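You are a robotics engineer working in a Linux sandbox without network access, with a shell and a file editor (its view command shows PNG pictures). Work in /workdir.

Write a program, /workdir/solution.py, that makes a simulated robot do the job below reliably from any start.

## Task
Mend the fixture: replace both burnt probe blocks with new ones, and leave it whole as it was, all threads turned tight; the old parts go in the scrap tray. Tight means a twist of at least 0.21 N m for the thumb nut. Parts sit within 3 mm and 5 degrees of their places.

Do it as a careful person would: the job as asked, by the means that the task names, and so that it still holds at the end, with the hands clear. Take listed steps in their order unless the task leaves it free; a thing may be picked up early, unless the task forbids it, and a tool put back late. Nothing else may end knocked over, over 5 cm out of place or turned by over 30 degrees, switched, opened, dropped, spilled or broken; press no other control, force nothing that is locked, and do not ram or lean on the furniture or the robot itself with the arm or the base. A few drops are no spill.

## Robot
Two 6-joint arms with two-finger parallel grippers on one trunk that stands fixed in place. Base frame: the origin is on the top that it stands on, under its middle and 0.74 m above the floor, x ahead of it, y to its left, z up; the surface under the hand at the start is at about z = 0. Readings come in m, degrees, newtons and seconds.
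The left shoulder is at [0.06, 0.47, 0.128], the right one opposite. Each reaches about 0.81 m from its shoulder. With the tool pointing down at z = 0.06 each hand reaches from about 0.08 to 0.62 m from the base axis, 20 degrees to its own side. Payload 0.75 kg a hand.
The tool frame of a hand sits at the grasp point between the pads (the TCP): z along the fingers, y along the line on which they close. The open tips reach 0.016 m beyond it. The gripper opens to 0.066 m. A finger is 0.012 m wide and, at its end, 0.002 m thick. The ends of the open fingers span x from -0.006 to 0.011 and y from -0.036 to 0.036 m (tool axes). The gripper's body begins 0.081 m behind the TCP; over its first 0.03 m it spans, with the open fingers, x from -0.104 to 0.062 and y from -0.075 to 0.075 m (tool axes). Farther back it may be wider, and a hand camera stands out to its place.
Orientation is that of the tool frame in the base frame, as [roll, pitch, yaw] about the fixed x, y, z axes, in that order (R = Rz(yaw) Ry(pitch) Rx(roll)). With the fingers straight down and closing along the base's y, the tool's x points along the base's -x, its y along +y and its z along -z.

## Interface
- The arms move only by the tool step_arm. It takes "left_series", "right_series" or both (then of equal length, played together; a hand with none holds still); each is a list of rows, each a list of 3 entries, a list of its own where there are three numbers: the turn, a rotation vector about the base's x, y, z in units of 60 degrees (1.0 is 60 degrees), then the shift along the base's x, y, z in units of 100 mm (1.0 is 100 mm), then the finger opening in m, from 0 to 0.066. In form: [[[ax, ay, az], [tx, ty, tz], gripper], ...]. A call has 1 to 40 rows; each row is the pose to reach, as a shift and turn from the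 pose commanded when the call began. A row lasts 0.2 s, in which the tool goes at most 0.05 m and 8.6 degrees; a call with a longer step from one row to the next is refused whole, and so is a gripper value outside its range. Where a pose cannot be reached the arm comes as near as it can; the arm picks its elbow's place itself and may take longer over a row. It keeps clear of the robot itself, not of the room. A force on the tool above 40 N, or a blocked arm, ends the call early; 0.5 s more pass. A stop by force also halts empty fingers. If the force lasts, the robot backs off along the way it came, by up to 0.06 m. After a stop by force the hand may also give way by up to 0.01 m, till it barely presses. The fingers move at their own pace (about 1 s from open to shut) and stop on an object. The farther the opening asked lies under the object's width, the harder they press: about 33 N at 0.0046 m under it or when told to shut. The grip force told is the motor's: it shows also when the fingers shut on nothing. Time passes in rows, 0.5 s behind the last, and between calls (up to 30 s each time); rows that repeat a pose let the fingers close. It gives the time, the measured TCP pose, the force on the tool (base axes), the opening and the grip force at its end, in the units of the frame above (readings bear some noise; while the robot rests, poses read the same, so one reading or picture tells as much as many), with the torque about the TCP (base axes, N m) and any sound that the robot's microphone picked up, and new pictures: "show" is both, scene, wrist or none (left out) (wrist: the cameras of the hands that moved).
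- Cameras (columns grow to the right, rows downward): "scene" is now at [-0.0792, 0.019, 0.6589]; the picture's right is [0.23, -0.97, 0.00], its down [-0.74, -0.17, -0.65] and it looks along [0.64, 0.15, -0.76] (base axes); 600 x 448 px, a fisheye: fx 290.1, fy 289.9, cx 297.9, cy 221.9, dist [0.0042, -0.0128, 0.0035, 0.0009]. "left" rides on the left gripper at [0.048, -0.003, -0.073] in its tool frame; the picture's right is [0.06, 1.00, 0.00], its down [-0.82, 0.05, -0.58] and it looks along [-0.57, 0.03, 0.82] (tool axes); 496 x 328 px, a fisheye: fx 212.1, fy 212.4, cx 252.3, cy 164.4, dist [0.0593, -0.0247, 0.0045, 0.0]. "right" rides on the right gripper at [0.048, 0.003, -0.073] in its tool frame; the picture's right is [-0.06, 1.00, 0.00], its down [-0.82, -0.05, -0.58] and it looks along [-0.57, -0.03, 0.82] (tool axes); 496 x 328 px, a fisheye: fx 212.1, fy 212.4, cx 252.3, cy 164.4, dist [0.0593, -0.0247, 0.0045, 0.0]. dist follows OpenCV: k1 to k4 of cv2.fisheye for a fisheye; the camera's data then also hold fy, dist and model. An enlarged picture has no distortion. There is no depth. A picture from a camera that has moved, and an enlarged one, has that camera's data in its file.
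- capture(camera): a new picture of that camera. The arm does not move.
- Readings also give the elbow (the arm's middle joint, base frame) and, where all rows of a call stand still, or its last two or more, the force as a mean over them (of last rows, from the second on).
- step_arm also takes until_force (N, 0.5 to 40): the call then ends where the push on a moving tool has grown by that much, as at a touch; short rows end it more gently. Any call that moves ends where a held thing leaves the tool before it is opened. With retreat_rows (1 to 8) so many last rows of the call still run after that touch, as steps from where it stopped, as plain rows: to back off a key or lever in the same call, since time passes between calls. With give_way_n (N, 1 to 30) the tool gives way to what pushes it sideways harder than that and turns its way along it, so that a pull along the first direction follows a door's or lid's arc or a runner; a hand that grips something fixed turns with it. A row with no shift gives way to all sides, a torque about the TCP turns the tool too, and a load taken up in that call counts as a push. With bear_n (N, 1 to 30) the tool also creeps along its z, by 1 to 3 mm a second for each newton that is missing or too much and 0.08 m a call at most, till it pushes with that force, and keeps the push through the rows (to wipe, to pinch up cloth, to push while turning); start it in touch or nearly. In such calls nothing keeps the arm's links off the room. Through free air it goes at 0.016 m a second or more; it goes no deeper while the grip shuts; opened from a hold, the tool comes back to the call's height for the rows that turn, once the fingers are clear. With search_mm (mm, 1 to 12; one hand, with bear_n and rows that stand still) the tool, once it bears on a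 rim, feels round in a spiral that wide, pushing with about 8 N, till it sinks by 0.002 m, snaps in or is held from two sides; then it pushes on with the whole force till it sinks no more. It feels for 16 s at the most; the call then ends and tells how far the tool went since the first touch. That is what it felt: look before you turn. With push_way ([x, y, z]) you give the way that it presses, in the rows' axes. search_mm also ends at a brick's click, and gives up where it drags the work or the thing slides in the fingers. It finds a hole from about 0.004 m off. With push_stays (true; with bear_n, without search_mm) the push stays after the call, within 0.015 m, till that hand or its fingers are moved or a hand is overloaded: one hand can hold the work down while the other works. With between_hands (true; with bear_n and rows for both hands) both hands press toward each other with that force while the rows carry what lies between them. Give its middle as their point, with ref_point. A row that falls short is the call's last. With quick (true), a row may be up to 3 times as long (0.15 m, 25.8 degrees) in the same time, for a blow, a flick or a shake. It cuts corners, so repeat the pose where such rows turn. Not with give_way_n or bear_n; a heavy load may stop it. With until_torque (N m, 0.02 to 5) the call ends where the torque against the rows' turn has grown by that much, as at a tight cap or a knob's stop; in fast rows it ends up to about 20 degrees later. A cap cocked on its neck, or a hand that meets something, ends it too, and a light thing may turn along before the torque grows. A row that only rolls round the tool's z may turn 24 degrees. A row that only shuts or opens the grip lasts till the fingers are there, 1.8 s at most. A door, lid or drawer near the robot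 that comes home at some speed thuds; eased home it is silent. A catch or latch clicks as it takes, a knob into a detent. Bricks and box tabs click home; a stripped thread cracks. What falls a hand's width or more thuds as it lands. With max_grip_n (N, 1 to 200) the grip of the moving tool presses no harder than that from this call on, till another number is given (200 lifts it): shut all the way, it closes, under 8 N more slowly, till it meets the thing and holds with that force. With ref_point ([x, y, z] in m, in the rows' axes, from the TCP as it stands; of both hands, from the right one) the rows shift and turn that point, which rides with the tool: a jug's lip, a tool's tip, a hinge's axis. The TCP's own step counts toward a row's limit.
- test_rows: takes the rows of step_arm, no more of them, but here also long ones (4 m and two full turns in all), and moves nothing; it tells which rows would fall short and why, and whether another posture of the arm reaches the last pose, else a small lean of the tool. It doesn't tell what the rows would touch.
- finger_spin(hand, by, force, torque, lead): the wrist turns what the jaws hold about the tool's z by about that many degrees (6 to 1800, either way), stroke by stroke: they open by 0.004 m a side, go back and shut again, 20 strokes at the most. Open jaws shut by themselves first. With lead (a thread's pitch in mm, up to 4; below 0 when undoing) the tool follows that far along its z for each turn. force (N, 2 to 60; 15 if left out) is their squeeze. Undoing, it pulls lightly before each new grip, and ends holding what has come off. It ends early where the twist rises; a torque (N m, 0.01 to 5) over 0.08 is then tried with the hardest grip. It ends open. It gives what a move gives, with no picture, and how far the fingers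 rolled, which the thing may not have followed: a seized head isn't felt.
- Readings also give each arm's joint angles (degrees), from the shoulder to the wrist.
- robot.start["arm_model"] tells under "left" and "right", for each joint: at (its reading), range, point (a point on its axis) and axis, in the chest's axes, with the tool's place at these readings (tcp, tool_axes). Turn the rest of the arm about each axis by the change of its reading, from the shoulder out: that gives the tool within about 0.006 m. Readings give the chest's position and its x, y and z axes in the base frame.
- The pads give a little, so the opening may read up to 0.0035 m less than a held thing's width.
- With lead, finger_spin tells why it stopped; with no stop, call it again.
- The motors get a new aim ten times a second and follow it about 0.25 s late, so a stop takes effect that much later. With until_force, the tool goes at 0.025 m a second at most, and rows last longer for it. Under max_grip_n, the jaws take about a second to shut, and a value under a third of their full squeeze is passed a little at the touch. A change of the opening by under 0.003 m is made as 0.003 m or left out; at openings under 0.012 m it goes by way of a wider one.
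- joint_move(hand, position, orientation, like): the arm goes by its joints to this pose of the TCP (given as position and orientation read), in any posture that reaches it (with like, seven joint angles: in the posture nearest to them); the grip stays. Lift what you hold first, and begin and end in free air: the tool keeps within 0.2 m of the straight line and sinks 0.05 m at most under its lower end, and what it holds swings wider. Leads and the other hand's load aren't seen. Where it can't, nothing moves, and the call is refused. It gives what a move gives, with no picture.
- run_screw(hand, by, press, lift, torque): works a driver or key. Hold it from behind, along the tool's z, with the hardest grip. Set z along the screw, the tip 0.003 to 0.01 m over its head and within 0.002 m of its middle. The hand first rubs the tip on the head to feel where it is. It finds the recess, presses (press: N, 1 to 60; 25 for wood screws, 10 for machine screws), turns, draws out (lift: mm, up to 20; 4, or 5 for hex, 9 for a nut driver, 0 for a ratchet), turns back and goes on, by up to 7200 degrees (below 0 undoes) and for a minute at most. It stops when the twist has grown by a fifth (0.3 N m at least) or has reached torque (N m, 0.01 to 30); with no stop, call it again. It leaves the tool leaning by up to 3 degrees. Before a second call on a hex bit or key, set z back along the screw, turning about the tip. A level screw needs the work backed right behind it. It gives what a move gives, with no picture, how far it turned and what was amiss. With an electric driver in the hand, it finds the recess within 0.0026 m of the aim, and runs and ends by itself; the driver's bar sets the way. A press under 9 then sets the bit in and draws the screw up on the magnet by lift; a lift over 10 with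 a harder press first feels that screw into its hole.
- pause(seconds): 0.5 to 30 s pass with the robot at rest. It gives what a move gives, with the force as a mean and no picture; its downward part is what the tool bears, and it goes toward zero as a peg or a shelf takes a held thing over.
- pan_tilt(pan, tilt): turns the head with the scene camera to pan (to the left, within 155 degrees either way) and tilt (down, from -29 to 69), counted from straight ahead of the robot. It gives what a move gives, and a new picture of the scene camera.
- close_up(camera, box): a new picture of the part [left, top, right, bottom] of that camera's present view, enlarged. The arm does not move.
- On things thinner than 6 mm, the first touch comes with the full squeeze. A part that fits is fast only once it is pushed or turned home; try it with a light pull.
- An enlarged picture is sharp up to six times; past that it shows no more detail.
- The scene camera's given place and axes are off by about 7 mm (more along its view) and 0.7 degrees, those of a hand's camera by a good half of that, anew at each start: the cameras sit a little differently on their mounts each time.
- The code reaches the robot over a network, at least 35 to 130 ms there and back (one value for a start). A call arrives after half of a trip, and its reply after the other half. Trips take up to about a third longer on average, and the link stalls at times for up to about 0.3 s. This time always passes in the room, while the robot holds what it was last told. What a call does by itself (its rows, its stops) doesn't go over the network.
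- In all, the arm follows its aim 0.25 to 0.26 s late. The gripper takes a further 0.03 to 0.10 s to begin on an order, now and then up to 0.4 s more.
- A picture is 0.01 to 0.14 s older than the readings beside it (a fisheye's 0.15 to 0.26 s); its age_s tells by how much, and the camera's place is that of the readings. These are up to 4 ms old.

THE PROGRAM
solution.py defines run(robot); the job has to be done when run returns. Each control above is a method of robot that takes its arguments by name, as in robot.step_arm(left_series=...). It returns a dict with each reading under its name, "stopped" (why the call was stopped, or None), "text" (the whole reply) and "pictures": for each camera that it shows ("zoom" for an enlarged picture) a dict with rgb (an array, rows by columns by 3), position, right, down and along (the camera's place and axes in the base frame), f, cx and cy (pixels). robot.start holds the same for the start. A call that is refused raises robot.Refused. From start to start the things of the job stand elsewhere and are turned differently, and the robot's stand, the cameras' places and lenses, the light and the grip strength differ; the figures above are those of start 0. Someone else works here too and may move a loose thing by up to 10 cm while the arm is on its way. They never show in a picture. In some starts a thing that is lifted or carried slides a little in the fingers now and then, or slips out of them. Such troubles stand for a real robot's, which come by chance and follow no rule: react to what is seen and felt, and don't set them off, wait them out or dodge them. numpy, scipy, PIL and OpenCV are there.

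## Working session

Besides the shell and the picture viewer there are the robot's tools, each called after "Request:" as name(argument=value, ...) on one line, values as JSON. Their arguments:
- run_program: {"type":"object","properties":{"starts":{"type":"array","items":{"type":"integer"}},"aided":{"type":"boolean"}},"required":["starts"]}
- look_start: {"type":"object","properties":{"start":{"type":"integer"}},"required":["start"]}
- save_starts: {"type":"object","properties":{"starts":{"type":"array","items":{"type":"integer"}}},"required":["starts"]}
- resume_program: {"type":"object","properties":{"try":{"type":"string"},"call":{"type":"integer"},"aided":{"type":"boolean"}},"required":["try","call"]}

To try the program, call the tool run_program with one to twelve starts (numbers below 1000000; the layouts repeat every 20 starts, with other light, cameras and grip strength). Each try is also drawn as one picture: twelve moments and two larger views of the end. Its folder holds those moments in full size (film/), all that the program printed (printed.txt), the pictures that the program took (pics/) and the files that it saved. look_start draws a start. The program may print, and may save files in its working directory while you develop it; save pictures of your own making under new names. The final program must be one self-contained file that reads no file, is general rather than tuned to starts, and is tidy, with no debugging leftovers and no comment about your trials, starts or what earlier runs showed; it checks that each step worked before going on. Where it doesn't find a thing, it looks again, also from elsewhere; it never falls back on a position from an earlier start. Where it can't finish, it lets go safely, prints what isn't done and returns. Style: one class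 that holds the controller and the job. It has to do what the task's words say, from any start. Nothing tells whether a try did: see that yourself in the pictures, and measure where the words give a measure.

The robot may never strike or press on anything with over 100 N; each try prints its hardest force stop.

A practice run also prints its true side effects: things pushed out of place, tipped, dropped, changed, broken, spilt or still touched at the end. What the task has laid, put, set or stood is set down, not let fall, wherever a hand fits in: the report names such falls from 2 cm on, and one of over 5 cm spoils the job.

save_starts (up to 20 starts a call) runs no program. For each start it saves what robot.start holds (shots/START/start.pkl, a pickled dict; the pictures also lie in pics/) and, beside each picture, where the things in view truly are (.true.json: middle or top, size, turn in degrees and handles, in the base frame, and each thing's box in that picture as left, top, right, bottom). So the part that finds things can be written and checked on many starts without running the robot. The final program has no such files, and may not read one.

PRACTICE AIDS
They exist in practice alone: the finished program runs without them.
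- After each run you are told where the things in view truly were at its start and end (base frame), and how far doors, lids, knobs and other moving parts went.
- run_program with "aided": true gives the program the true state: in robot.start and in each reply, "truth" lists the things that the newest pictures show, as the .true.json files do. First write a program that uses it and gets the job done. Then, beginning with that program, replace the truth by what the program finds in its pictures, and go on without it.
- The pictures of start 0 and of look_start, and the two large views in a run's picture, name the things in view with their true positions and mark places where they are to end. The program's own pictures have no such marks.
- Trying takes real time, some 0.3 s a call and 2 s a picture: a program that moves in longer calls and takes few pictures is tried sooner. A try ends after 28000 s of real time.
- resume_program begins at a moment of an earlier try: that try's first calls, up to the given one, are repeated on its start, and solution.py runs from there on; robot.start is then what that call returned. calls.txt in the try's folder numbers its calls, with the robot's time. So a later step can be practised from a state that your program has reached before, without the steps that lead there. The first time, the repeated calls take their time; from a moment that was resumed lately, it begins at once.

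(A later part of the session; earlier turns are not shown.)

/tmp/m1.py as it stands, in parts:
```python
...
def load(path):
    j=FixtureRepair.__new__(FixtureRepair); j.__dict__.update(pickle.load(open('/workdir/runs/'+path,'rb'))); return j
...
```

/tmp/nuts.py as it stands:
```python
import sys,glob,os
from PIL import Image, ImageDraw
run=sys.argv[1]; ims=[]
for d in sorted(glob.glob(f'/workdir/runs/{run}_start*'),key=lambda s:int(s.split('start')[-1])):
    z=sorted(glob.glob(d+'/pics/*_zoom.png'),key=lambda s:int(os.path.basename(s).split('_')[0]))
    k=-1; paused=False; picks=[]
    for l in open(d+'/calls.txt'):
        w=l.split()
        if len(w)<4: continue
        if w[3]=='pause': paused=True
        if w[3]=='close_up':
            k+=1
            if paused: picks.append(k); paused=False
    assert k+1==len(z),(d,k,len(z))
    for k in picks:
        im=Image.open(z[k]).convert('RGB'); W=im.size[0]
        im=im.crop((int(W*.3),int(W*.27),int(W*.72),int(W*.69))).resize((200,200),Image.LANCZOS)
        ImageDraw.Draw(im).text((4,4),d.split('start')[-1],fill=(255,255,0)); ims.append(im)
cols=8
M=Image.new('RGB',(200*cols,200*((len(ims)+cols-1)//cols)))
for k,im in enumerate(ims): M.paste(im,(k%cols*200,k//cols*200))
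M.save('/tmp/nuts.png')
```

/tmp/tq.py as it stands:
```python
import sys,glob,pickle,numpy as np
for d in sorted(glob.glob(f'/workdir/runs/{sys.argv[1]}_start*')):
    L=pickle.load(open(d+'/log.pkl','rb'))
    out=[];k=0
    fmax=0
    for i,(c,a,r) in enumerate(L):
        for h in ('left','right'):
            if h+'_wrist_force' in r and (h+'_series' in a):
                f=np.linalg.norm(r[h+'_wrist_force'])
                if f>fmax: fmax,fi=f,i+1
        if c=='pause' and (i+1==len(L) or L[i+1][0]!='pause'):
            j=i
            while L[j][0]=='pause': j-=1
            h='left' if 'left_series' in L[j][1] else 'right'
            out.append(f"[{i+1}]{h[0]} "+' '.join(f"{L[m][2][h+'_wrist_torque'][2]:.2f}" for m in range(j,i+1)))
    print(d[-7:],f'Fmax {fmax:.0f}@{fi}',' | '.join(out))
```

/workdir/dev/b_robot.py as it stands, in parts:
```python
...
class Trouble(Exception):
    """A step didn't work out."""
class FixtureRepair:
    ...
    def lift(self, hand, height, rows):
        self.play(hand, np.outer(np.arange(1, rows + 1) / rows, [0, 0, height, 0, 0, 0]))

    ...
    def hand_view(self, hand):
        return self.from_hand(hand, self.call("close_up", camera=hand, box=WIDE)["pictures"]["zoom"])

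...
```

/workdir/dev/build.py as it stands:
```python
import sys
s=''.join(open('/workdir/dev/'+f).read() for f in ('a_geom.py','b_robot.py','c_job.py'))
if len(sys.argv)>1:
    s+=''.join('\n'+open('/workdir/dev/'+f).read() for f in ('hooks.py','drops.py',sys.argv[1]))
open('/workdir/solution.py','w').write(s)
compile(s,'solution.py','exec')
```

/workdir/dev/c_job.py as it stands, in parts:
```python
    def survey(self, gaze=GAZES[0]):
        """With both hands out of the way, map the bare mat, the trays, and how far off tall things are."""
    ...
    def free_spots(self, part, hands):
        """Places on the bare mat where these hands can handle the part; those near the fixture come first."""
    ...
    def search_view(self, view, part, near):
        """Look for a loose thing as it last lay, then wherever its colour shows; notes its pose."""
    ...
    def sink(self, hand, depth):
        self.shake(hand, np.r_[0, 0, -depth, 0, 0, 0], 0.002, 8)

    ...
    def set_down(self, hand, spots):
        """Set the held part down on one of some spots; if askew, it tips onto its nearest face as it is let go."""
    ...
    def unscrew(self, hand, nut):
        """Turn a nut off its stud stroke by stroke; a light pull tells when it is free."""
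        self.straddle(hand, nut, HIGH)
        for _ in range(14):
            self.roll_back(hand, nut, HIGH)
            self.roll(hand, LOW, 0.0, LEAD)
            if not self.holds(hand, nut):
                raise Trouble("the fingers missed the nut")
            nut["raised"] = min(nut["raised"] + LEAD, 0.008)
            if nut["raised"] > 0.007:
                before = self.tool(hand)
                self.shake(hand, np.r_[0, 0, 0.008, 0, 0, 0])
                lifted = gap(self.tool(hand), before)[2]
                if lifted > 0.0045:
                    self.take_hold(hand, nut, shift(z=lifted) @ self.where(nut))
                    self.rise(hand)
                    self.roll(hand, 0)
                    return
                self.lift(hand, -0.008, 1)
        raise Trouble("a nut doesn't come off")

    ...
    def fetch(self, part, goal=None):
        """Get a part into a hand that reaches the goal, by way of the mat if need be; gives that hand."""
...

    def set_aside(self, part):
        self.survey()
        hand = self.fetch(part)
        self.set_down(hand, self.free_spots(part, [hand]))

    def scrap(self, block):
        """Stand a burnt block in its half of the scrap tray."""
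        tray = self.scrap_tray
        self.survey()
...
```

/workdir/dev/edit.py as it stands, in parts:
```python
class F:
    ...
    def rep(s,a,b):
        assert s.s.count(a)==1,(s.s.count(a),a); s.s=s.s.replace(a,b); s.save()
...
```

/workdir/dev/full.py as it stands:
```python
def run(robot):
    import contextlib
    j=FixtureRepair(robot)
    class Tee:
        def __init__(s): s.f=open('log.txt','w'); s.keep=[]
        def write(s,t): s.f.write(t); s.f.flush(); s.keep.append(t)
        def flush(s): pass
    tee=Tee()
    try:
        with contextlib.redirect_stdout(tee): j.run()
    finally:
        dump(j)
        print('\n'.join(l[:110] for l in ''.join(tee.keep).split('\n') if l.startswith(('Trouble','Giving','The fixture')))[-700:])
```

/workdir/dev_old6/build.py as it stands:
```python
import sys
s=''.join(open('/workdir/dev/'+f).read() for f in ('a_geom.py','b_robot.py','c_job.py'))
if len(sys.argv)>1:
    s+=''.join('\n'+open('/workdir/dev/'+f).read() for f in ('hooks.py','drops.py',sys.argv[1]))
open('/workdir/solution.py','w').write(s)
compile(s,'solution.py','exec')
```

```bash
cd /workdir; python3 /tmp/nuts.py 040; python3 /tmp/tq.py 040 | sed -E 's/\[[0-9]+\][lr] //g' | awk -F'|' '{print substr($1,1,22), $(NF)}'; grep -n -B14 -A12 "fingers missed" runs/040_start74/log.txt | cut -c1-170
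```

```text
start71 Fmax 16@514 0.  0.49 0.44 0.36 0.38
start72 Fmax 18@545 0.  0.57 0.49 0.43 0.36
start73 Fmax 18@531 0.  0.48 0.41 0.38 0.33
start74 Fmax 18@561 0.  0.49 0.39 0.42 0.34
start75 Fmax 17@500 0.  0.50 0.46 0.41 0.41
start76 Fmax 15@167 0.  0.50 0.42 0.37 0.32
start77 Fmax 16@442 0.  0.49 0.47 0.42 0.39
start78 Fmax 17@465 0.  0.52 0.47 0.45 0.37
start83 Fmax 17@581 0.  0.58 0.52 0.43 0.42
start84 Fmax 19@142 0.  0.56 0.49 0.43 0.41
start85 Fmax 15@559 0.  0.52 0.46 0.43 0.34
start86 Fmax 18@475 0.  0.51 0.40 0.40 0.34
46-   [82] t=181.8 settle right n=2 ok=True miss [ 0.32 -0.   -1.94 -0.07 -0.12  0.09]
47-   [83] fit#23 sight_fixture share 0.98 d [-0.26  0.17  0.29 -0.06 -0.04 -0.  ]
48-   [83] fit#24 sight_fixture share 1.00 d [ 0.01 -0.11  0.03  0.04 -0.01  0.02]
49-   [87] t=198.6 settle right n=4 ok=True miss [-0.42  0.71  0.87  0.12 -0.17 -0.16]
50-   [92] t=217.2 settle right n=4 ok=True miss [ 0.48  0.71  1.57  0.19 -0.16 -0.27]
51-== [92] t=217.2 straddle ['right', 'nut'] -> 
52-   [93] roll_back raised 0.0 off [0.08 1.12 1.78] lean 179.7
53-   [95] roll_back raised 1.1 off [0.28 2.02 1.13] lean 179.6
54-   [97] roll_back raised 2.3 off [0.08 1.31 0.09] lean 179.7
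55-   [99] roll_back raised 3.4 off [0.97 0.8  0.52] lean 179.8
56-   [101] roll_back raised 4.6 off [0.38 2.12 1.09] lean 179.6
57-   [103] roll_back raised 5.7 off [-0.83  1.82 -0.85] lean 179.7
58-   [105] roll_back raised 6.9 off [0.09 2.2  0.9 ] lean 179.8
59-   [109] roll_back raised 8.0 off [0.99 1.82 2.17] lean 179.5
60:Trouble: the fingers missed the nut.
61-== [115] t=294.7 free_hands [] -> 
62-   [117] fit#25 sight_fixture share 0.88 d [-0.11 -0.92  0.13  0.08  0.16 -0.07]
63-   [117] fit#26 sight_fixture share 1.00 d [-0.02  0.01  0.05  0.   -0.11  0.01]
64-   [117] fit#27 sight_seated share 0.08 d [ 0.02  0.04  0.57 -0.19  0.01  0.04]
65-   [117] sight_seated nut False raised 8.0
66-   [117] fit#28 sight_loose share 0.35 d [-0.19  0.22  0.3   0.   -0.07 -0.63] [176. -79.  -4.] lean 0 merit 0.22
67-   [117] fit#29 sight_loose share 0.96 d [-0.13 -0.37  0.06  0.25 -0.51  0.82] [188. -70.  16.] lean 91 merit 0.52
68-   [117] search_view nut True [188.15 -69.61  16.05] lean 91 heading -104
69-== [117] t=296.1 look_for ['nut'] -> 
70-   [123] fit#30 sight_loose share 0.38 d [-1.45  0.4   0.93 -0.01 -0.3  -0.32] [188. -65.  16.] lean 91 merit 0.19
71-   [123] fit#31 sight_loose share 0.44 d [-0.77  0.44 -0.63 -0.   -0.01  0.28] [181. -74.  -8.] lean 0 merit 0.27
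72-   [123] fit#32 sight_loose share 0.85 d [ 0.31 -0.22  1.09  0.17  0.9   0.12] [188. -67.  16.] lean 92 merit 0.45
```

View /tmp/nuts.png

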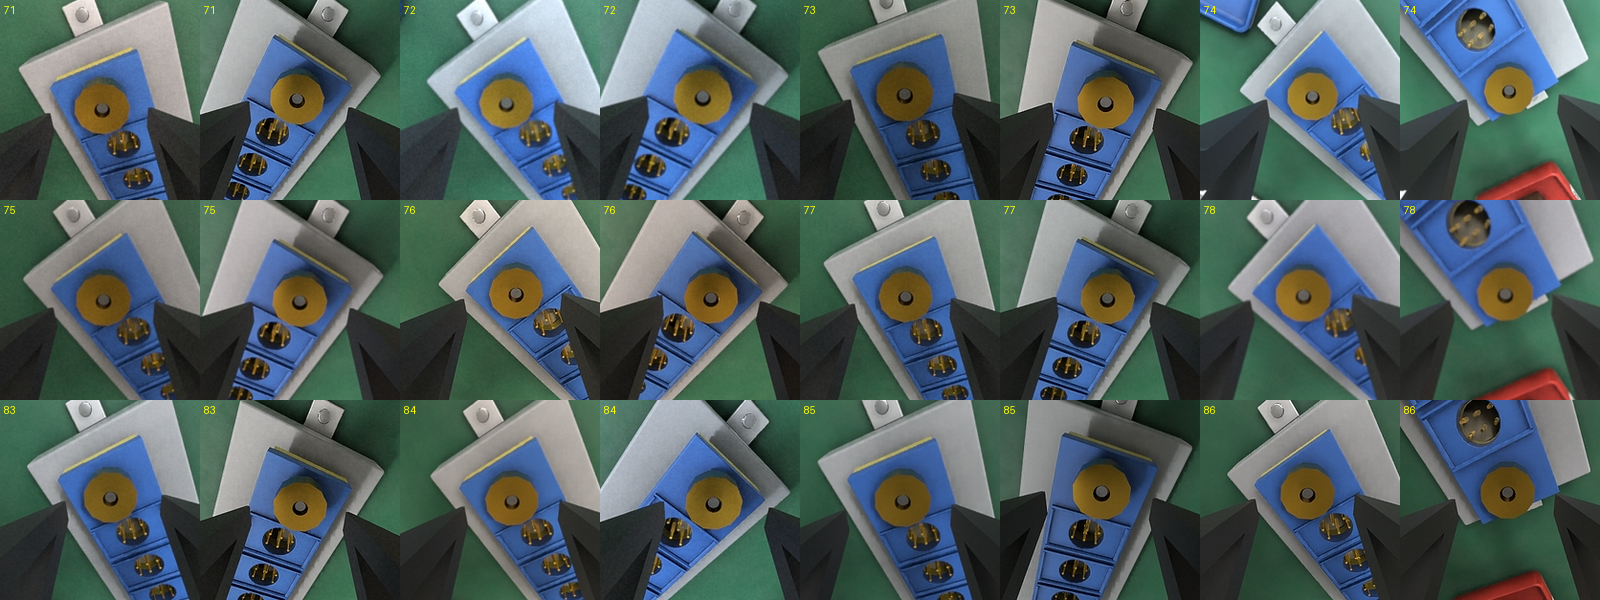

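```bash
cd /workdir; cat /tmp/lg.py | head -20; python3 - <<'E'
import pickle,numpy as np
L=pickle.load(open('runs/040_start74/log.pkl','rb'))
for i in range(102,113):
    c,a,r=L[i]
    s=a.get('right_series')
    print(i+1,c,len(s) if s else '',np.round(s[-1][1],3) if s else '', s[-1][2] if s else '',r['time_s'],r['right_position'],r['right_orientation'],'w',r['right_grip_width'],r['right_finger_force'],r['right_wrist_force'],r['right_joint angles'][-1], r.get('sound'), r['stopped'])
print(L[109][2]['text'][-600:])
E
sed -n 72,100p runs/040_start74/log.txt | cut -c1-170
```

```text
import pickle,sys,numpy as np
np.set_printoptions(precision=1,suppress=True,linewidth=200)
L=pickle.load(open(f'/workdir/runs/{sys.argv[1]}/log.pkl','rb')); base=int(sys.argv[2]); h=sys.argv[3]
for n in range(int(sys.argv[4]),int(sys.argv[5])+1):
    c,k,r=L[n-base-1]
    if h+'_series' in k or c=='pause':
        rows=k.get(h+'_series',[[[0]*3,[0]*3,0]])
        print(n,c[:5],len(rows),'last',(np.array(rows[-1][0])*60),(np.array(rows[-1][1])*100),rows[-1][2],'p',np.array(r[h+'_position'])*1000,'j6',r[h+'_joint angles'][-1],'w',r[h+'_grip_width'],'F',r[h+'_wrist_force'],'Tz',r[h+'_wrist_torque'][2],(r['stopped'] or '')[:60])
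103 step_arm 16 [ 0.  0. -0.] 0.044 260.3 [0.324, -0.0272, 0.0949] [179.3, -0.1, 78.7] w 0.0437 0.1 [0.7, 0.6, -1.5] 160.8 None None
104 step_arm 16 [0.    0.    0.011] 0.0 264.3 [0.3256, -0.0278, 0.0953] [179.1, -0.4, 46.2] w 0.0268 33.0 [1.3, 2.5, 0.3] -166.7 None None
105 step_arm 16 [0.    0.    0.013] 0.044 268.5 [0.3249, -0.0268, 0.0978] [179.3, 0.0, 78.5] w 0.0439 0.0 [5.4, 6.1, 1.2] 160.9 None None
106 step_arm 16 [0.    0.    0.011] 0.0 272.5 [0.327, -0.0263, 0.0993] [179.4, -0.9, 46.7] w 0.027 32.9 [1.9, 3.5, 0.7] -167.3 None None
107 step_arm 18 [0.   0.   0.08] 0.0 276.7 [0.3245, -0.0287, 0.1037] [179.2, 0.1, 47.1] w 0.027 33.5 [-1.7, -3.9, -3.7] -167.7 None None
108 step_arm 1 [ 0.    0.   -0.08] 0.0 277.5 [0.3251, -0.0275, 0.1037] [179.4, -0.5, 47.1] w 0.027 32.9 [2.2, 4.3, 7.0] -167.7 None None
109 step_arm 16 [ 0.    0.   -0.02] 0.044 281.9 [0.3258, -0.0272, 0.1002] [179.1, -0.3, 77.6] w 0.0439 0.1 [1.9, 3.8, 1.9] 161.8 None None
110 step_arm 16 [0.    0.    0.011] 0.0 286.3 [0.3253, -0.0273, 0.1001] [179.4, -0.6, 46.8] w 0.0 25.4 [1.3, 1.1, 0.2] -167.3 None None
111 step_arm    287.1 [0.325, -0.0271, 0.0999] [179.4, -0.6, 46.9] w 0.0 25.9 [-0.7, -0.8, -0.5] -167.5 None None
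112 step_arm    287.9 [0.325, -0.0271, 0.0999] [179.4, -0.6, 46.9] w 0.0 26.1 [-0.2, -0.5, -1.1] -167.5 None None
113 step_arm 12 [0.   0.   0.36] 0.0 290.9 [0.3254, -0.0276, 0.1289] [179.2, 0.1, 47.0] w 0.0 25.5 [-1.7, -2.4, -3.6] -167.7 None None
 0.1
left_joint angles: [1.3, -16.2, 0.0, 94.5, -1.6, 100.2, 1.1]
left_elbow: [0.0331, 0.4709, 0.4329]
right_position: [0.3253, -0.0273, 0.1001]
right_orientation: [179.4, -0.6, 46.8]
right_wrist_force: [1.3, 1.1, 0.2]
right_wrist_torque: [-0.02, -0.04, 0.01]
right_grip_width: 0.0
right_finger_force: 25.4
right_joint angles: [59.4, 34.1, 0.0, 64.2, -0.8, 81.1, -167.3]
right_elbow: [0.171, -0.2829, 0.3431]
right joints allow a turn about the tool's z of: [340.0, 0.0]
chest position: [0.0001, 0.0, 0.1281]
chest axes: [[1.0, 0.0, 0.0], [0.0, 1.0, 0.0], [0.0, 0.0, 1.0]]
head pan, tilt: [0.0, 58.0]
   [123] fit#32 sight_loose share 0.85 d [ 0.31 -0.22  1.09  0.17  0.9   0.12] [188. -67.  16.] lean 92 merit 0.45
   [123] search_view nut True [188.37 -66.99  15.64] lean 92 heading 74
   [123] choose_grasp [178.24 -79.1   24.54] pitch -50 heading 53 roll -5 need 42 (0.044, False)
   [127] t=319.4 settle right n=2 ok=True miss [-0.14 -0.08 -1.27 -0.02 -0.05  0.13]
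   [128] fit#33 sight_loose share 0.52 d [-0.28 -0.54  0.91  0.72  0.53  1.93] [185. -68.  15.] lean 92 merit 0.27
   [128] fit#34 sight_loose share 0.50 d [-0.09  0.16 -0.29  0.41  0.32 -0.51] [169. -83.  14.] lean 88 merit 0.26
Trouble: the nut isn't where it was.
== [134] t=328.0 free_hands [] -> 
   [136] fit#35 sight_fixture share 0.95 d [ 0.52  2.    0.22 -0.07  0.02  0.05]
   [136] fit#36 sight_fixture share 0.93 d [ 0.05 -0.05  0.03  0.04  0.    0.05]
   [136] fit#37 sight_seated share 0.00 d [0. 0. 0. 0. 0. 0.]
   [136] sight_seated nut False raised 8.0
   [136] fit#38 sight_loose share 0.78 d [-0.56 -0.48  1.59 -0.45 -1.76 -0.14] [185. -68.  15.] lean 91 merit 0.42
   [136] fit#39 sight_loose share 0.43 d [-1.14 -0.22 -0.35  0.02 -0.02  0.43] [181. -75.  -7.] lean 0 merit 0.27
   [136] fit#40 sight_loose share 0.76 d [-0.02  0.82  1.75 -0.24  2.13 -0.27] [186. -67.  12.] lean 90 merit 0.37
   [136] search_view nut True [185.11 -68.06  15.07] lean 91 heading 75
== [136] t=330.5 look_for ['nut'] -> 
   [141] fit#41 sight_loose share 0.86 d [-0.59  0.16  1.24  0.4  -1.83 -0.34] [186. -67.  15.] lean 92 merit 0.45
   [141] fit#42 sight_loose share 0.48 d [-0.86 -0.91 -0.45  0.01 -0.03  1.1 ] [180. -76.  -7.] lean 0 merit 0.30
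   [141] fit#43 sight_loose share 0.93 d [-0.18  0.31  1.18 -1.11  1.58  0.16] [187. -66.  12.] lean 94 merit 0.45
   [141] fit#44 sight_loose share 0.00 d [ 0.  0.  0.  0.  0. -0.] [ 366. -104.   -5.] lean 0 merit 0.00
   [141] fit#45 sight_loose share 0.00 d [ 0.  0.  0. -0.  0.  0.] [ 366. -104.   -4.] lean 1 merit 0.00
   [141] fit#46 sight_loose share 0.05 d [-0.16 -1.02  1.24  0.06  0.02 -0.37] [ 255. -126.   88.] lean 0 merit 0.03
   [141] fit#47 sight_loose share 0.06 d [-0.05  0.97  0.37 -0.   -0.01  0.69] [ 254. -126.  109.] lean 180 merit 0.04
   [141] fit#48 sight_loose share 0.13 d [ 0.34  0.52  0.67 -0.59  0.62 -0.65] [ 264. -124.   94.] lean 92 merit 0.06
   [141] search_view nut True [187.17 -66.34  11.97] lean 94 heading 4
   [141] choose_grasp [168.92 -81.81  22.37] pitch 34 heading -127 roll 27 need -60 (0.044, False)
   [146] t=357.4 settle right n=2 ok=True miss [ 1.12 -0.47 -0.67 -0.13 -0.09 -0.03]
   [147] fit#49 sight_loose share 0.86 d [ 0.08 -1.34  0.66 -0.43  1.68 -0.37] [188. -66.  13.] lean 94 merit 0.45
```

```bash
cd /workdir; cat > /tmp/pull.py <<'E'
import pickle,numpy as np,glob,sys
rows=[]
for d in sorted(sum([glob.glob(f'/workdir/runs/{r}_start*') for r in sys.argv[1:]],[])):
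    L=pickle.load(open(d+'/log.pkl','rb'))
    for i,(c,a,r) in enumerate(L):
        for h in ('left','right'):
            s=a.get(h+'_series')
            if s and len(s)==18 and abs(s[-1][1][2]-.08)<1e-6 and s[-1][2]==0 and abs(s[-1][1][0])<1e-9:
                z0=L[i-1][2][h+'_position'][2]; z1=r[h+'_position'][2]
                nx=L[i+1][1][h+'_series']; back=nx[-1][1][2]<0
                p=np.array(r[h+'_position']); rad=np.hypot(p[0]-.06,abs(p[1]-(.47 if h=='left' else -.47)))
                k=i-1;n=0
                while k>0 and L[k][0]=='step_arm':
                    t=L[k][1].get(h+'_series')
                    if t and len(t)==16 and t[-1][2]==0: n+=1
                    k-=1
                rows.append((round((z1-z0)*1000,1),back,n,round(rad,2),r[h+'_wrist_force'][2],round((L[i+1][2][h+'_position'][2]-z0)*1000,1) if back else None,d[-11:]))
for r in sorted(rows,key=lambda r:r[0]): print(*r)
E
python3 /tmp/pull.py 036 040 031 030 | awk '{printf "%s | ", $0; if (NR%3==0) print ""}'
```

```text
4.4 True 7 0.51 -3.7 4.4 040_start74 | 4.6 False 7 0.36 -1.5 None 030_start29 | 4.7 False 6 0.45 -2.7 None 030_start30 | 
4.8 False 7 0.4 -2.4 None 030_start42 | 4.8 False 7 0.46 -1.8 None 031_start49 | 4.8 False 6 0.48 -2.1 None 036_start56 | 
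5.0 False 6 0.49 0.3 None 031_start32 | 5.0 False 7 0.49 -2.2 None 031_start39 | 5.1 False 7 0.5 -2.2 None 036_start55 | 
5.2 False 7 0.44 -1.0 None 031_start23 | 5.3 False 7 0.5 -3.7 None 036_start61 | 5.4 False 7 0.43 -1.8 None 036_start57 | 
5.4 False 6 0.4 -1.0 None 040_start74 | 5.5 False 7 0.47 -1.8 None 030_start46 | 5.6 False 7 0.46 -1.5 None 030_start29 | 
5.6 False 7 0.45 -1.7 None 031_start50 | 5.7 False 7 0.4 -2.4 None 030_start38 | 5.8 False 7 0.49 0.0 None 036_start52 | 
5.8 False 7 0.4 -2.9 None 036_start62 | 5.8 False 7 0.47 -2.7 None 040_start86 | 5.9 False 7 0.48 -0.9 None 036_start56 | 
6.0 False 7 0.4 -1.9 None 036_start58 | 6.0 False 7 0.49 -2.3 None 036_start59 | 6.0 False 7 0.44 0.4 None 040_start83 | 
6.1 False 6 0.47 -2.8 None 031_start27 | 6.1 False 7 0.41 -1.4 None 036_start52 | 6.1 False 7 0.37 -1.8 None 036_start53 | 
6.2 False 7 0.46 0.4 None 036_start53 | 6.2 False 7 0.46 -2.5 None 036_start60 | 6.3 False 7 0.47 -3.1 None 031_start28 | 
6.4 False 7 0.5 -0.9 None 031_start21 | 6.4 False 7 0.44 0.1 None 031_start23 | 6.4 False 7 0.41 -0.8 None 040_start72 | 
6.4 False 7 0.37 -3.0 None 040_start73 | 6.5 False 6 0.45 -2.3 None 030_start40 | 6.6 False 7 0.36 -0.6 None 031_start49 | 
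6.6 False 7 0.46 -3.4 None 040_start73 | 6.7 False 7 0.37 -2.7 None 036_start59 | 6.8 False 7 0.48 -1.4 None 030_start36 | 
6.8 False 7 0.43 -2.8 None 031_start31 | 6.8 False 6 0.4 -2.2 None 031_start34 | 6.8 False 6 0.43 0.1 None 040_start77 | 
6.8 False 7 0.34 -1.6 None 040_start86 | 6.9 False 7 0.51 0.0 None 030_start38 | 6.9 False 6 0.46 -2.9 None 031_start25 | 
6.9 False 7 0.48 -1.1 None 040_start76 | 7.1 False 7 0.4 -0.6 None 040_start78 | 7.3 False 7 0.41 -0.9 None 031_start32 | 
7.3 False 7 0.47 -1.0 None 040_start85 | 7.4 False 7 0.36 -2.4 None 031_start27 | 7.4 False 7 0.38 -1.6 None 031_start28 | 
7.4 False 6 0.36 -0.9 None 031_start50 | 7.5 False 7 0.34 -2.9 None 030_start46 | 7.6 False 7 0.52 1.4 None 036_start62 | 
7.6 False 7 0.48 -0.2 None 040_start84 | 7.7 False 7 0.32 -1.4 None 036_start60 | 7.7 False 7 0.43 -1.0 None 040_start71 | 
7.7 False 7 0.37 -0.8 None 040_start85 | 7.8 False 7 0.41 0.0 None 031_start21 | 7.9 False 7 0.41 -2.4 None 036_start55 | 
8.0 False 7 0.48 -1.2 None 030_start36 | 8.0 False 7 0.43 0.5 None 036_start51 | 8.0 False 7 0.52 -0.8 None 036_start54 | 
8.1 False 7 0.36 -0.5 None 030_start30 | 8.1 False 6 0.46 -1.7 None 030_start33 | 8.1 False 7 0.32 -1.6 None 030_start40 | 
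8.1 False 7 0.5 -1.1 None 040_start75 | 8.1 False 7 0.43 -2.9 None 040_start77 | 8.3 False 7 0.37 -1.2 None 031_start25 | 
8.3 False 7 0.4 0.6 None 036_start54 | 8.3 False 6 0.41 -1.0 None 036_start61 | 8.4 False 7 0.44 -0.5 None 040_start83 | 
8.6 False 7 0.51 -1.5 None 036_start58 | 8.8 False 6 0.37 -2.0 None 031_start39 | 8.8 False 7 0.43 -1.1 None 036_start51 | 
8.8 False 6 0.48 1.0 None 040_start76 | 8.9 False 7 0.52 -1.8 None 030_start42 | 9.2 False 7 0.41 -1.6 None 040_start75 | 
9.3 False 7 0.5 0.5 None 040_start72 | 9.4 False 7 0.51 -3.6 None 031_start34 | 9.9 False 7 0.51 0.1 None 040_start78 | 
9.9 False 6 0.48 -1.7 None 040_start84 | 10.1 False 6 0.37 -1.2 None 030_start33 | 10.4 False 7 0.43 -1.5 None 036_start57 | 
11.3 False 7 0.43 0.2 None 040_start71 | 12.4 False 7 0.43 -0.7 None 031_start31 | 
```

```bash
cd /workdir/dev; python3 - <<'E'
from edit import F
f=F('c_job.py')
f.rep("if lifted > 0.0045:","if lifted > 0.003:")
f.rep("                self.lift(hand, -0.008, 1)\n","                self.sink(hand, 0.008)\n")
E
cat edit.py | head -20; grep -n "lifted" c_job.py; cd ..
for d in runs/040_start*; do echo $d feel $(grep -c " feel " $d/log.txt) insert $(grep -c " insert " $d/log.txt) stopped $(grep -c STOPPED $d/log.txt) minheld $(grep "sight_held share" $d/log.txt | awk '{print $5}' | sort -n | head -3 | xargs) minfix $(grep "sight_fixture share" $d/log.txt | awk '{print $5}' | sort -n | head -2| xargs) seated $(grep "sight_seated share" $d/log.txt | awk '{print $5}' | sort -n | head -3| xargs); done
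grep -h " lower " runs/040_start*/log.txt | awk '{print $3}' | sort -n | awk '{a[NR]=$1} END {print a[1],a[int(NR*.05)],a[int(NR*.5)],a[int(NR*.9)],a[int(NR*.95)],a[NR]}'
grep -h "sight_seated .* raised" runs/040_start*/log.txt | sed -E 's/^ *\[[0-9]+\] sight_seated //' | awk '{k=$1" "$(NF-2); v=$NF; if($1=="nut"&&v>3)k=k" up"; if(!(k in lo)||v<lo[k])lo[k]=v; if(v>hi[k])hi[k]=v; n[k]++} END {for(k in n)print k,n[k],lo[k],hi[k]}'
```

```text
class F:
    def __init__(s,p): s.p='/workdir/dev/'+p; s.s=open(s.p).read()
    def rep(s,a,b):
        assert s.s.count(a)==1,(s.s.count(a),a); s.s=s.s.replace(a,b); s.save()
    def between(s,a,b,new):
        assert s.s.count(a)==1,(s.s.count(a),a); i=s.s.index(a); j=s.s.index(b,i+1); s.s=s.s[:i]+new+s.s[j:]; s.save()
    def save(s): open(s.p,'w').write(s.s)
512:                lifted = gap(self.tool(hand), before)[2]
513:                if lifted > 0.003:
514:                    self.take_hold(hand, nut, shift(z=lifted) @ self.where(nut))
runs/040_start71 feel 2 insert 6 stopped 2 minheld 0.81 0.85 0.88 minfix 0.83 0.85 seated 0.93 0.93 0.94
runs/040_start72 feel 0 insert 6 stopped 4 minheld 0.76 0.79 0.80 minfix 0.83 0.84 seated 0.01 0.04 0.88
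runs/040_start73 feel 1 insert 6 stopped 2 minheld 0.75 0.78 0.83 minfix 0.72 0.85 seated 0.91 0.93 0.93
runs/040_start74 feel 0 insert 6 stopped 2 minheld 0.78 0.81 0.82 minfix 0.86 0.87 seated 0.00 0.08 0.93
runs/040_start75 feel 3 insert 6 stopped 2 minheld 0.75 0.75 0.78 minfix 0.81 0.82 seated 0.91 0.92 0.94
runs/040_start76 feel 1 insert 6 stopped 2 minheld 0.71 0.72 0.78 minfix 0.41 0.89 seated 0.04 0.87 0.91
runs/040_start77 feel 0 insert 6 stopped 2 minheld 0.82 0.82 0.83 minfix 0.88 0.88 seated 0.91 0.95 0.96
runs/040_start78 feel 4 insert 6 stopped 2 minheld 0.75 0.76 0.77 minfix 0.83 0.85 seated 0.88 0.88 0.90
runs/040_start83 feel 2 insert 6 stopped 3 minheld 0.74 0.83 0.85 minfix 0.48 0.85 seated 0.91 0.93 0.93
runs/040_start84 feel 2 insert 6 stopped 2 minheld 0.75 0.81 0.82 minfix 0.35 0.86 seated 0.90 0.93 0.94
runs/040_start85 feel 0 insert 6 stopped 2 minheld 0.79 0.80 0.84 minfix 0.85 0.86 seated 0.92 0.93 0.94
runs/040_start86 feel 1 insert 6 stopped 3 minheld 0.78 0.79 0.79 minfix 0.85 0.87 seated 0.93 0.93 0.97
-1.9 -1.1 0.3 3.9 9.2 28.3
nut True up 24 6.7 8.6
nut False up 2 8.0 8.0
nest True 12 0.0 0.3
nut True 24 0.0 0.6
guide True 12 0.6 0.9
block True 24 0.0 0.2
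guide False 3 0.0 
```

```bash
cd /workdir; grep -n -B16 -A16 "isn't where" runs/040_start85/log.txt | cut -c1-150; ls runs/040_start85/views
```

```text
154-   [270] lower 0.1 lag 4.3
155-   [270] insert [-0.31  0.76  0.12  0.48  0.09  0.1 ] lag 4.3
156-   [271] fit#61 sight_held share 0.80 d [ 0.21 -0.01  0.04 -0.01  0.55 -0.09]
157-   [271] sight_held tips in part [-0.1   0.47 10.28] pitch -0.5 heading 89.9
158-== [274] t=652.2 put_on ['right', 'block'] -> 
159-   [275] fit#62 sight_fixture share 0.90 d [-0.22 -0.44  0.58 -0.01 -0.05  0.13]
160-   [275] fit#63 sight_fixture share 0.88 d [ 0.01  0.1   0.02 -0.04  0.02 -0.08]
161-   [275] fit#64 sight_seated share 0.96 d [-0.24 -0.23 -0.16 -0.03 -0.05 -0.06]
162-   [275] sight_seated block True raised 0.0
163-== [275] t=652.2 put_back ['block'] -> 
164-   [282] fit#65 sight_loose share 1.00 d [-0.    0.    0.02  0.14  0.    0.02] [ 236. -347.    3.] lean 0 merit 0.69
165-   [282] fit#66 sight_loose share 1.00 d [ 0.02  0.    0.01  0.   -0.06  0.01] [ 236. -347.    3.] lean 0 merit 0.69
166-   [282] search_view block True [ 235.78 -346.6     2.86] lean 0 heading -165
167-   [282] choose_grasp [ 234.85 -343.02   28.36] pitch 0 heading 105 roll 0 need 0 (0.05, True)
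168-   [287] t=678.6 settle right n=2 ok=True miss [-0.16 -0.26  0.49 -0.01  0.22  0.19]
169-   [288] fit#67 sight_loose share 0.00 d [0. 0. 0. 0. 0. 0.] [ 233. -350.    3.] lean 0 merit 0.00
170:Trouble: the block isn't where it was.
171-== [294] t=687.6 free_hands [] -> 
172-   [296] fit#68 sight_loose share 0.00 d [0. 0. 0. 0. 0. 0.] [ 215. -368.    3.] lean 0 merit 0.00
173-   [296] fit#69 sight_loose share 1.00 d [ 0.35  0.99 -0.1   0.37  0.1  -0.3 ] [ 215. -292.    2.] lean 0 merit 0.75
174-   [296] fit#70 sight_loose share 1.00 d [-0.   -0.02  0.02 -0.1   0.06  0.02] [ 215. -292.    2.] lean 1 merit 0.75
175-   [296] search_view block True [ 215.33 -292.24    1.83] lean 0 heading 18
176-== [296] t=690.6 look_for ['block'] -> 
177-   [302] fit#71 sight_loose share 1.00 d [ 0.09  0.98 -0.18  0.3   0.    0.42] [ 215. -291.    2.] lean 0 merit 0.73
178-   [302] search_view block True [ 215.11 -291.28    1.65] lean 0 heading 18
179-   [302] choose_grasp [ 213.94 -287.77   27.15] pitch 0 heading 108 roll 0 need 0 (0.05, True)
180-   [305] t=709.3 settle right n=1 ok=True miss [-1.81 -0.79 -1.45 -0.24  0.08 -0.18]
181-   [306] fit#72 sight_loose share 0.99 d [-0.16 -0.14  1.11  0.3   0.13  0.14] [ 215. -291.    3.] lean 0 merit 0.75
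182-   [308] t=718.3 settle right n=2 ok=True miss [ 0.81 -0.4   0.1   0.06  0.04  0.15]
183-== [310] t=721.7 pick_up ['right', 'block'] -> True
184-   [313] fit#73 sight_held share 0.93 d [-0.2  -0.2   0.3  -0.07 -0.14  0.2 ]
185-   [313] sight_held tips in part [-0.2  -0.75  9.99] pitch 0.1 heading 90.2
186-   [315] t=735.2 settle right n=2 ok=True miss [-0.9   0.57 -0.11  0.07 -0.    0.02]
200_scrap.pkl
214_burnt.pkl
214_scrap.pkl
229_scrap.pkl
243_burnt.pkl
243_scrap.pkl
249_block.pkl
282_block.pkl
296_block.pkl
302_block.pkl
339_guide.pkl
377_nest .pkl
415_nut.pkl
502_nut.pkl
```

```bash
cd /workdir/dev; python3 - <<'E'
from edit import F
f=F('c_job.py')
f.rep('''    def set_aside(self, part):
        self.survey()
        hand = self.fetch(part)
        self.set_down(hand, self.free_spots(part, [hand]))
''','''    def set_aside(self, part):
        """Take a nut or a plate off, and lay it on the mat."""
        self.survey()
        hand = self.fetch(part)
        self.set_down(hand, self.free_spots(part, [hand]))
        if not self.search_view(self.hand_view(hand), part, part["pose"]):
            raise Trouble(f"the {part['kind']} isn't seen where it was set down")
''')
E
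cd ..; python3 dev/build.py full.py; rm -rf runs/00* runs/01*; du -sh runs
```

```text
16G	runs
```

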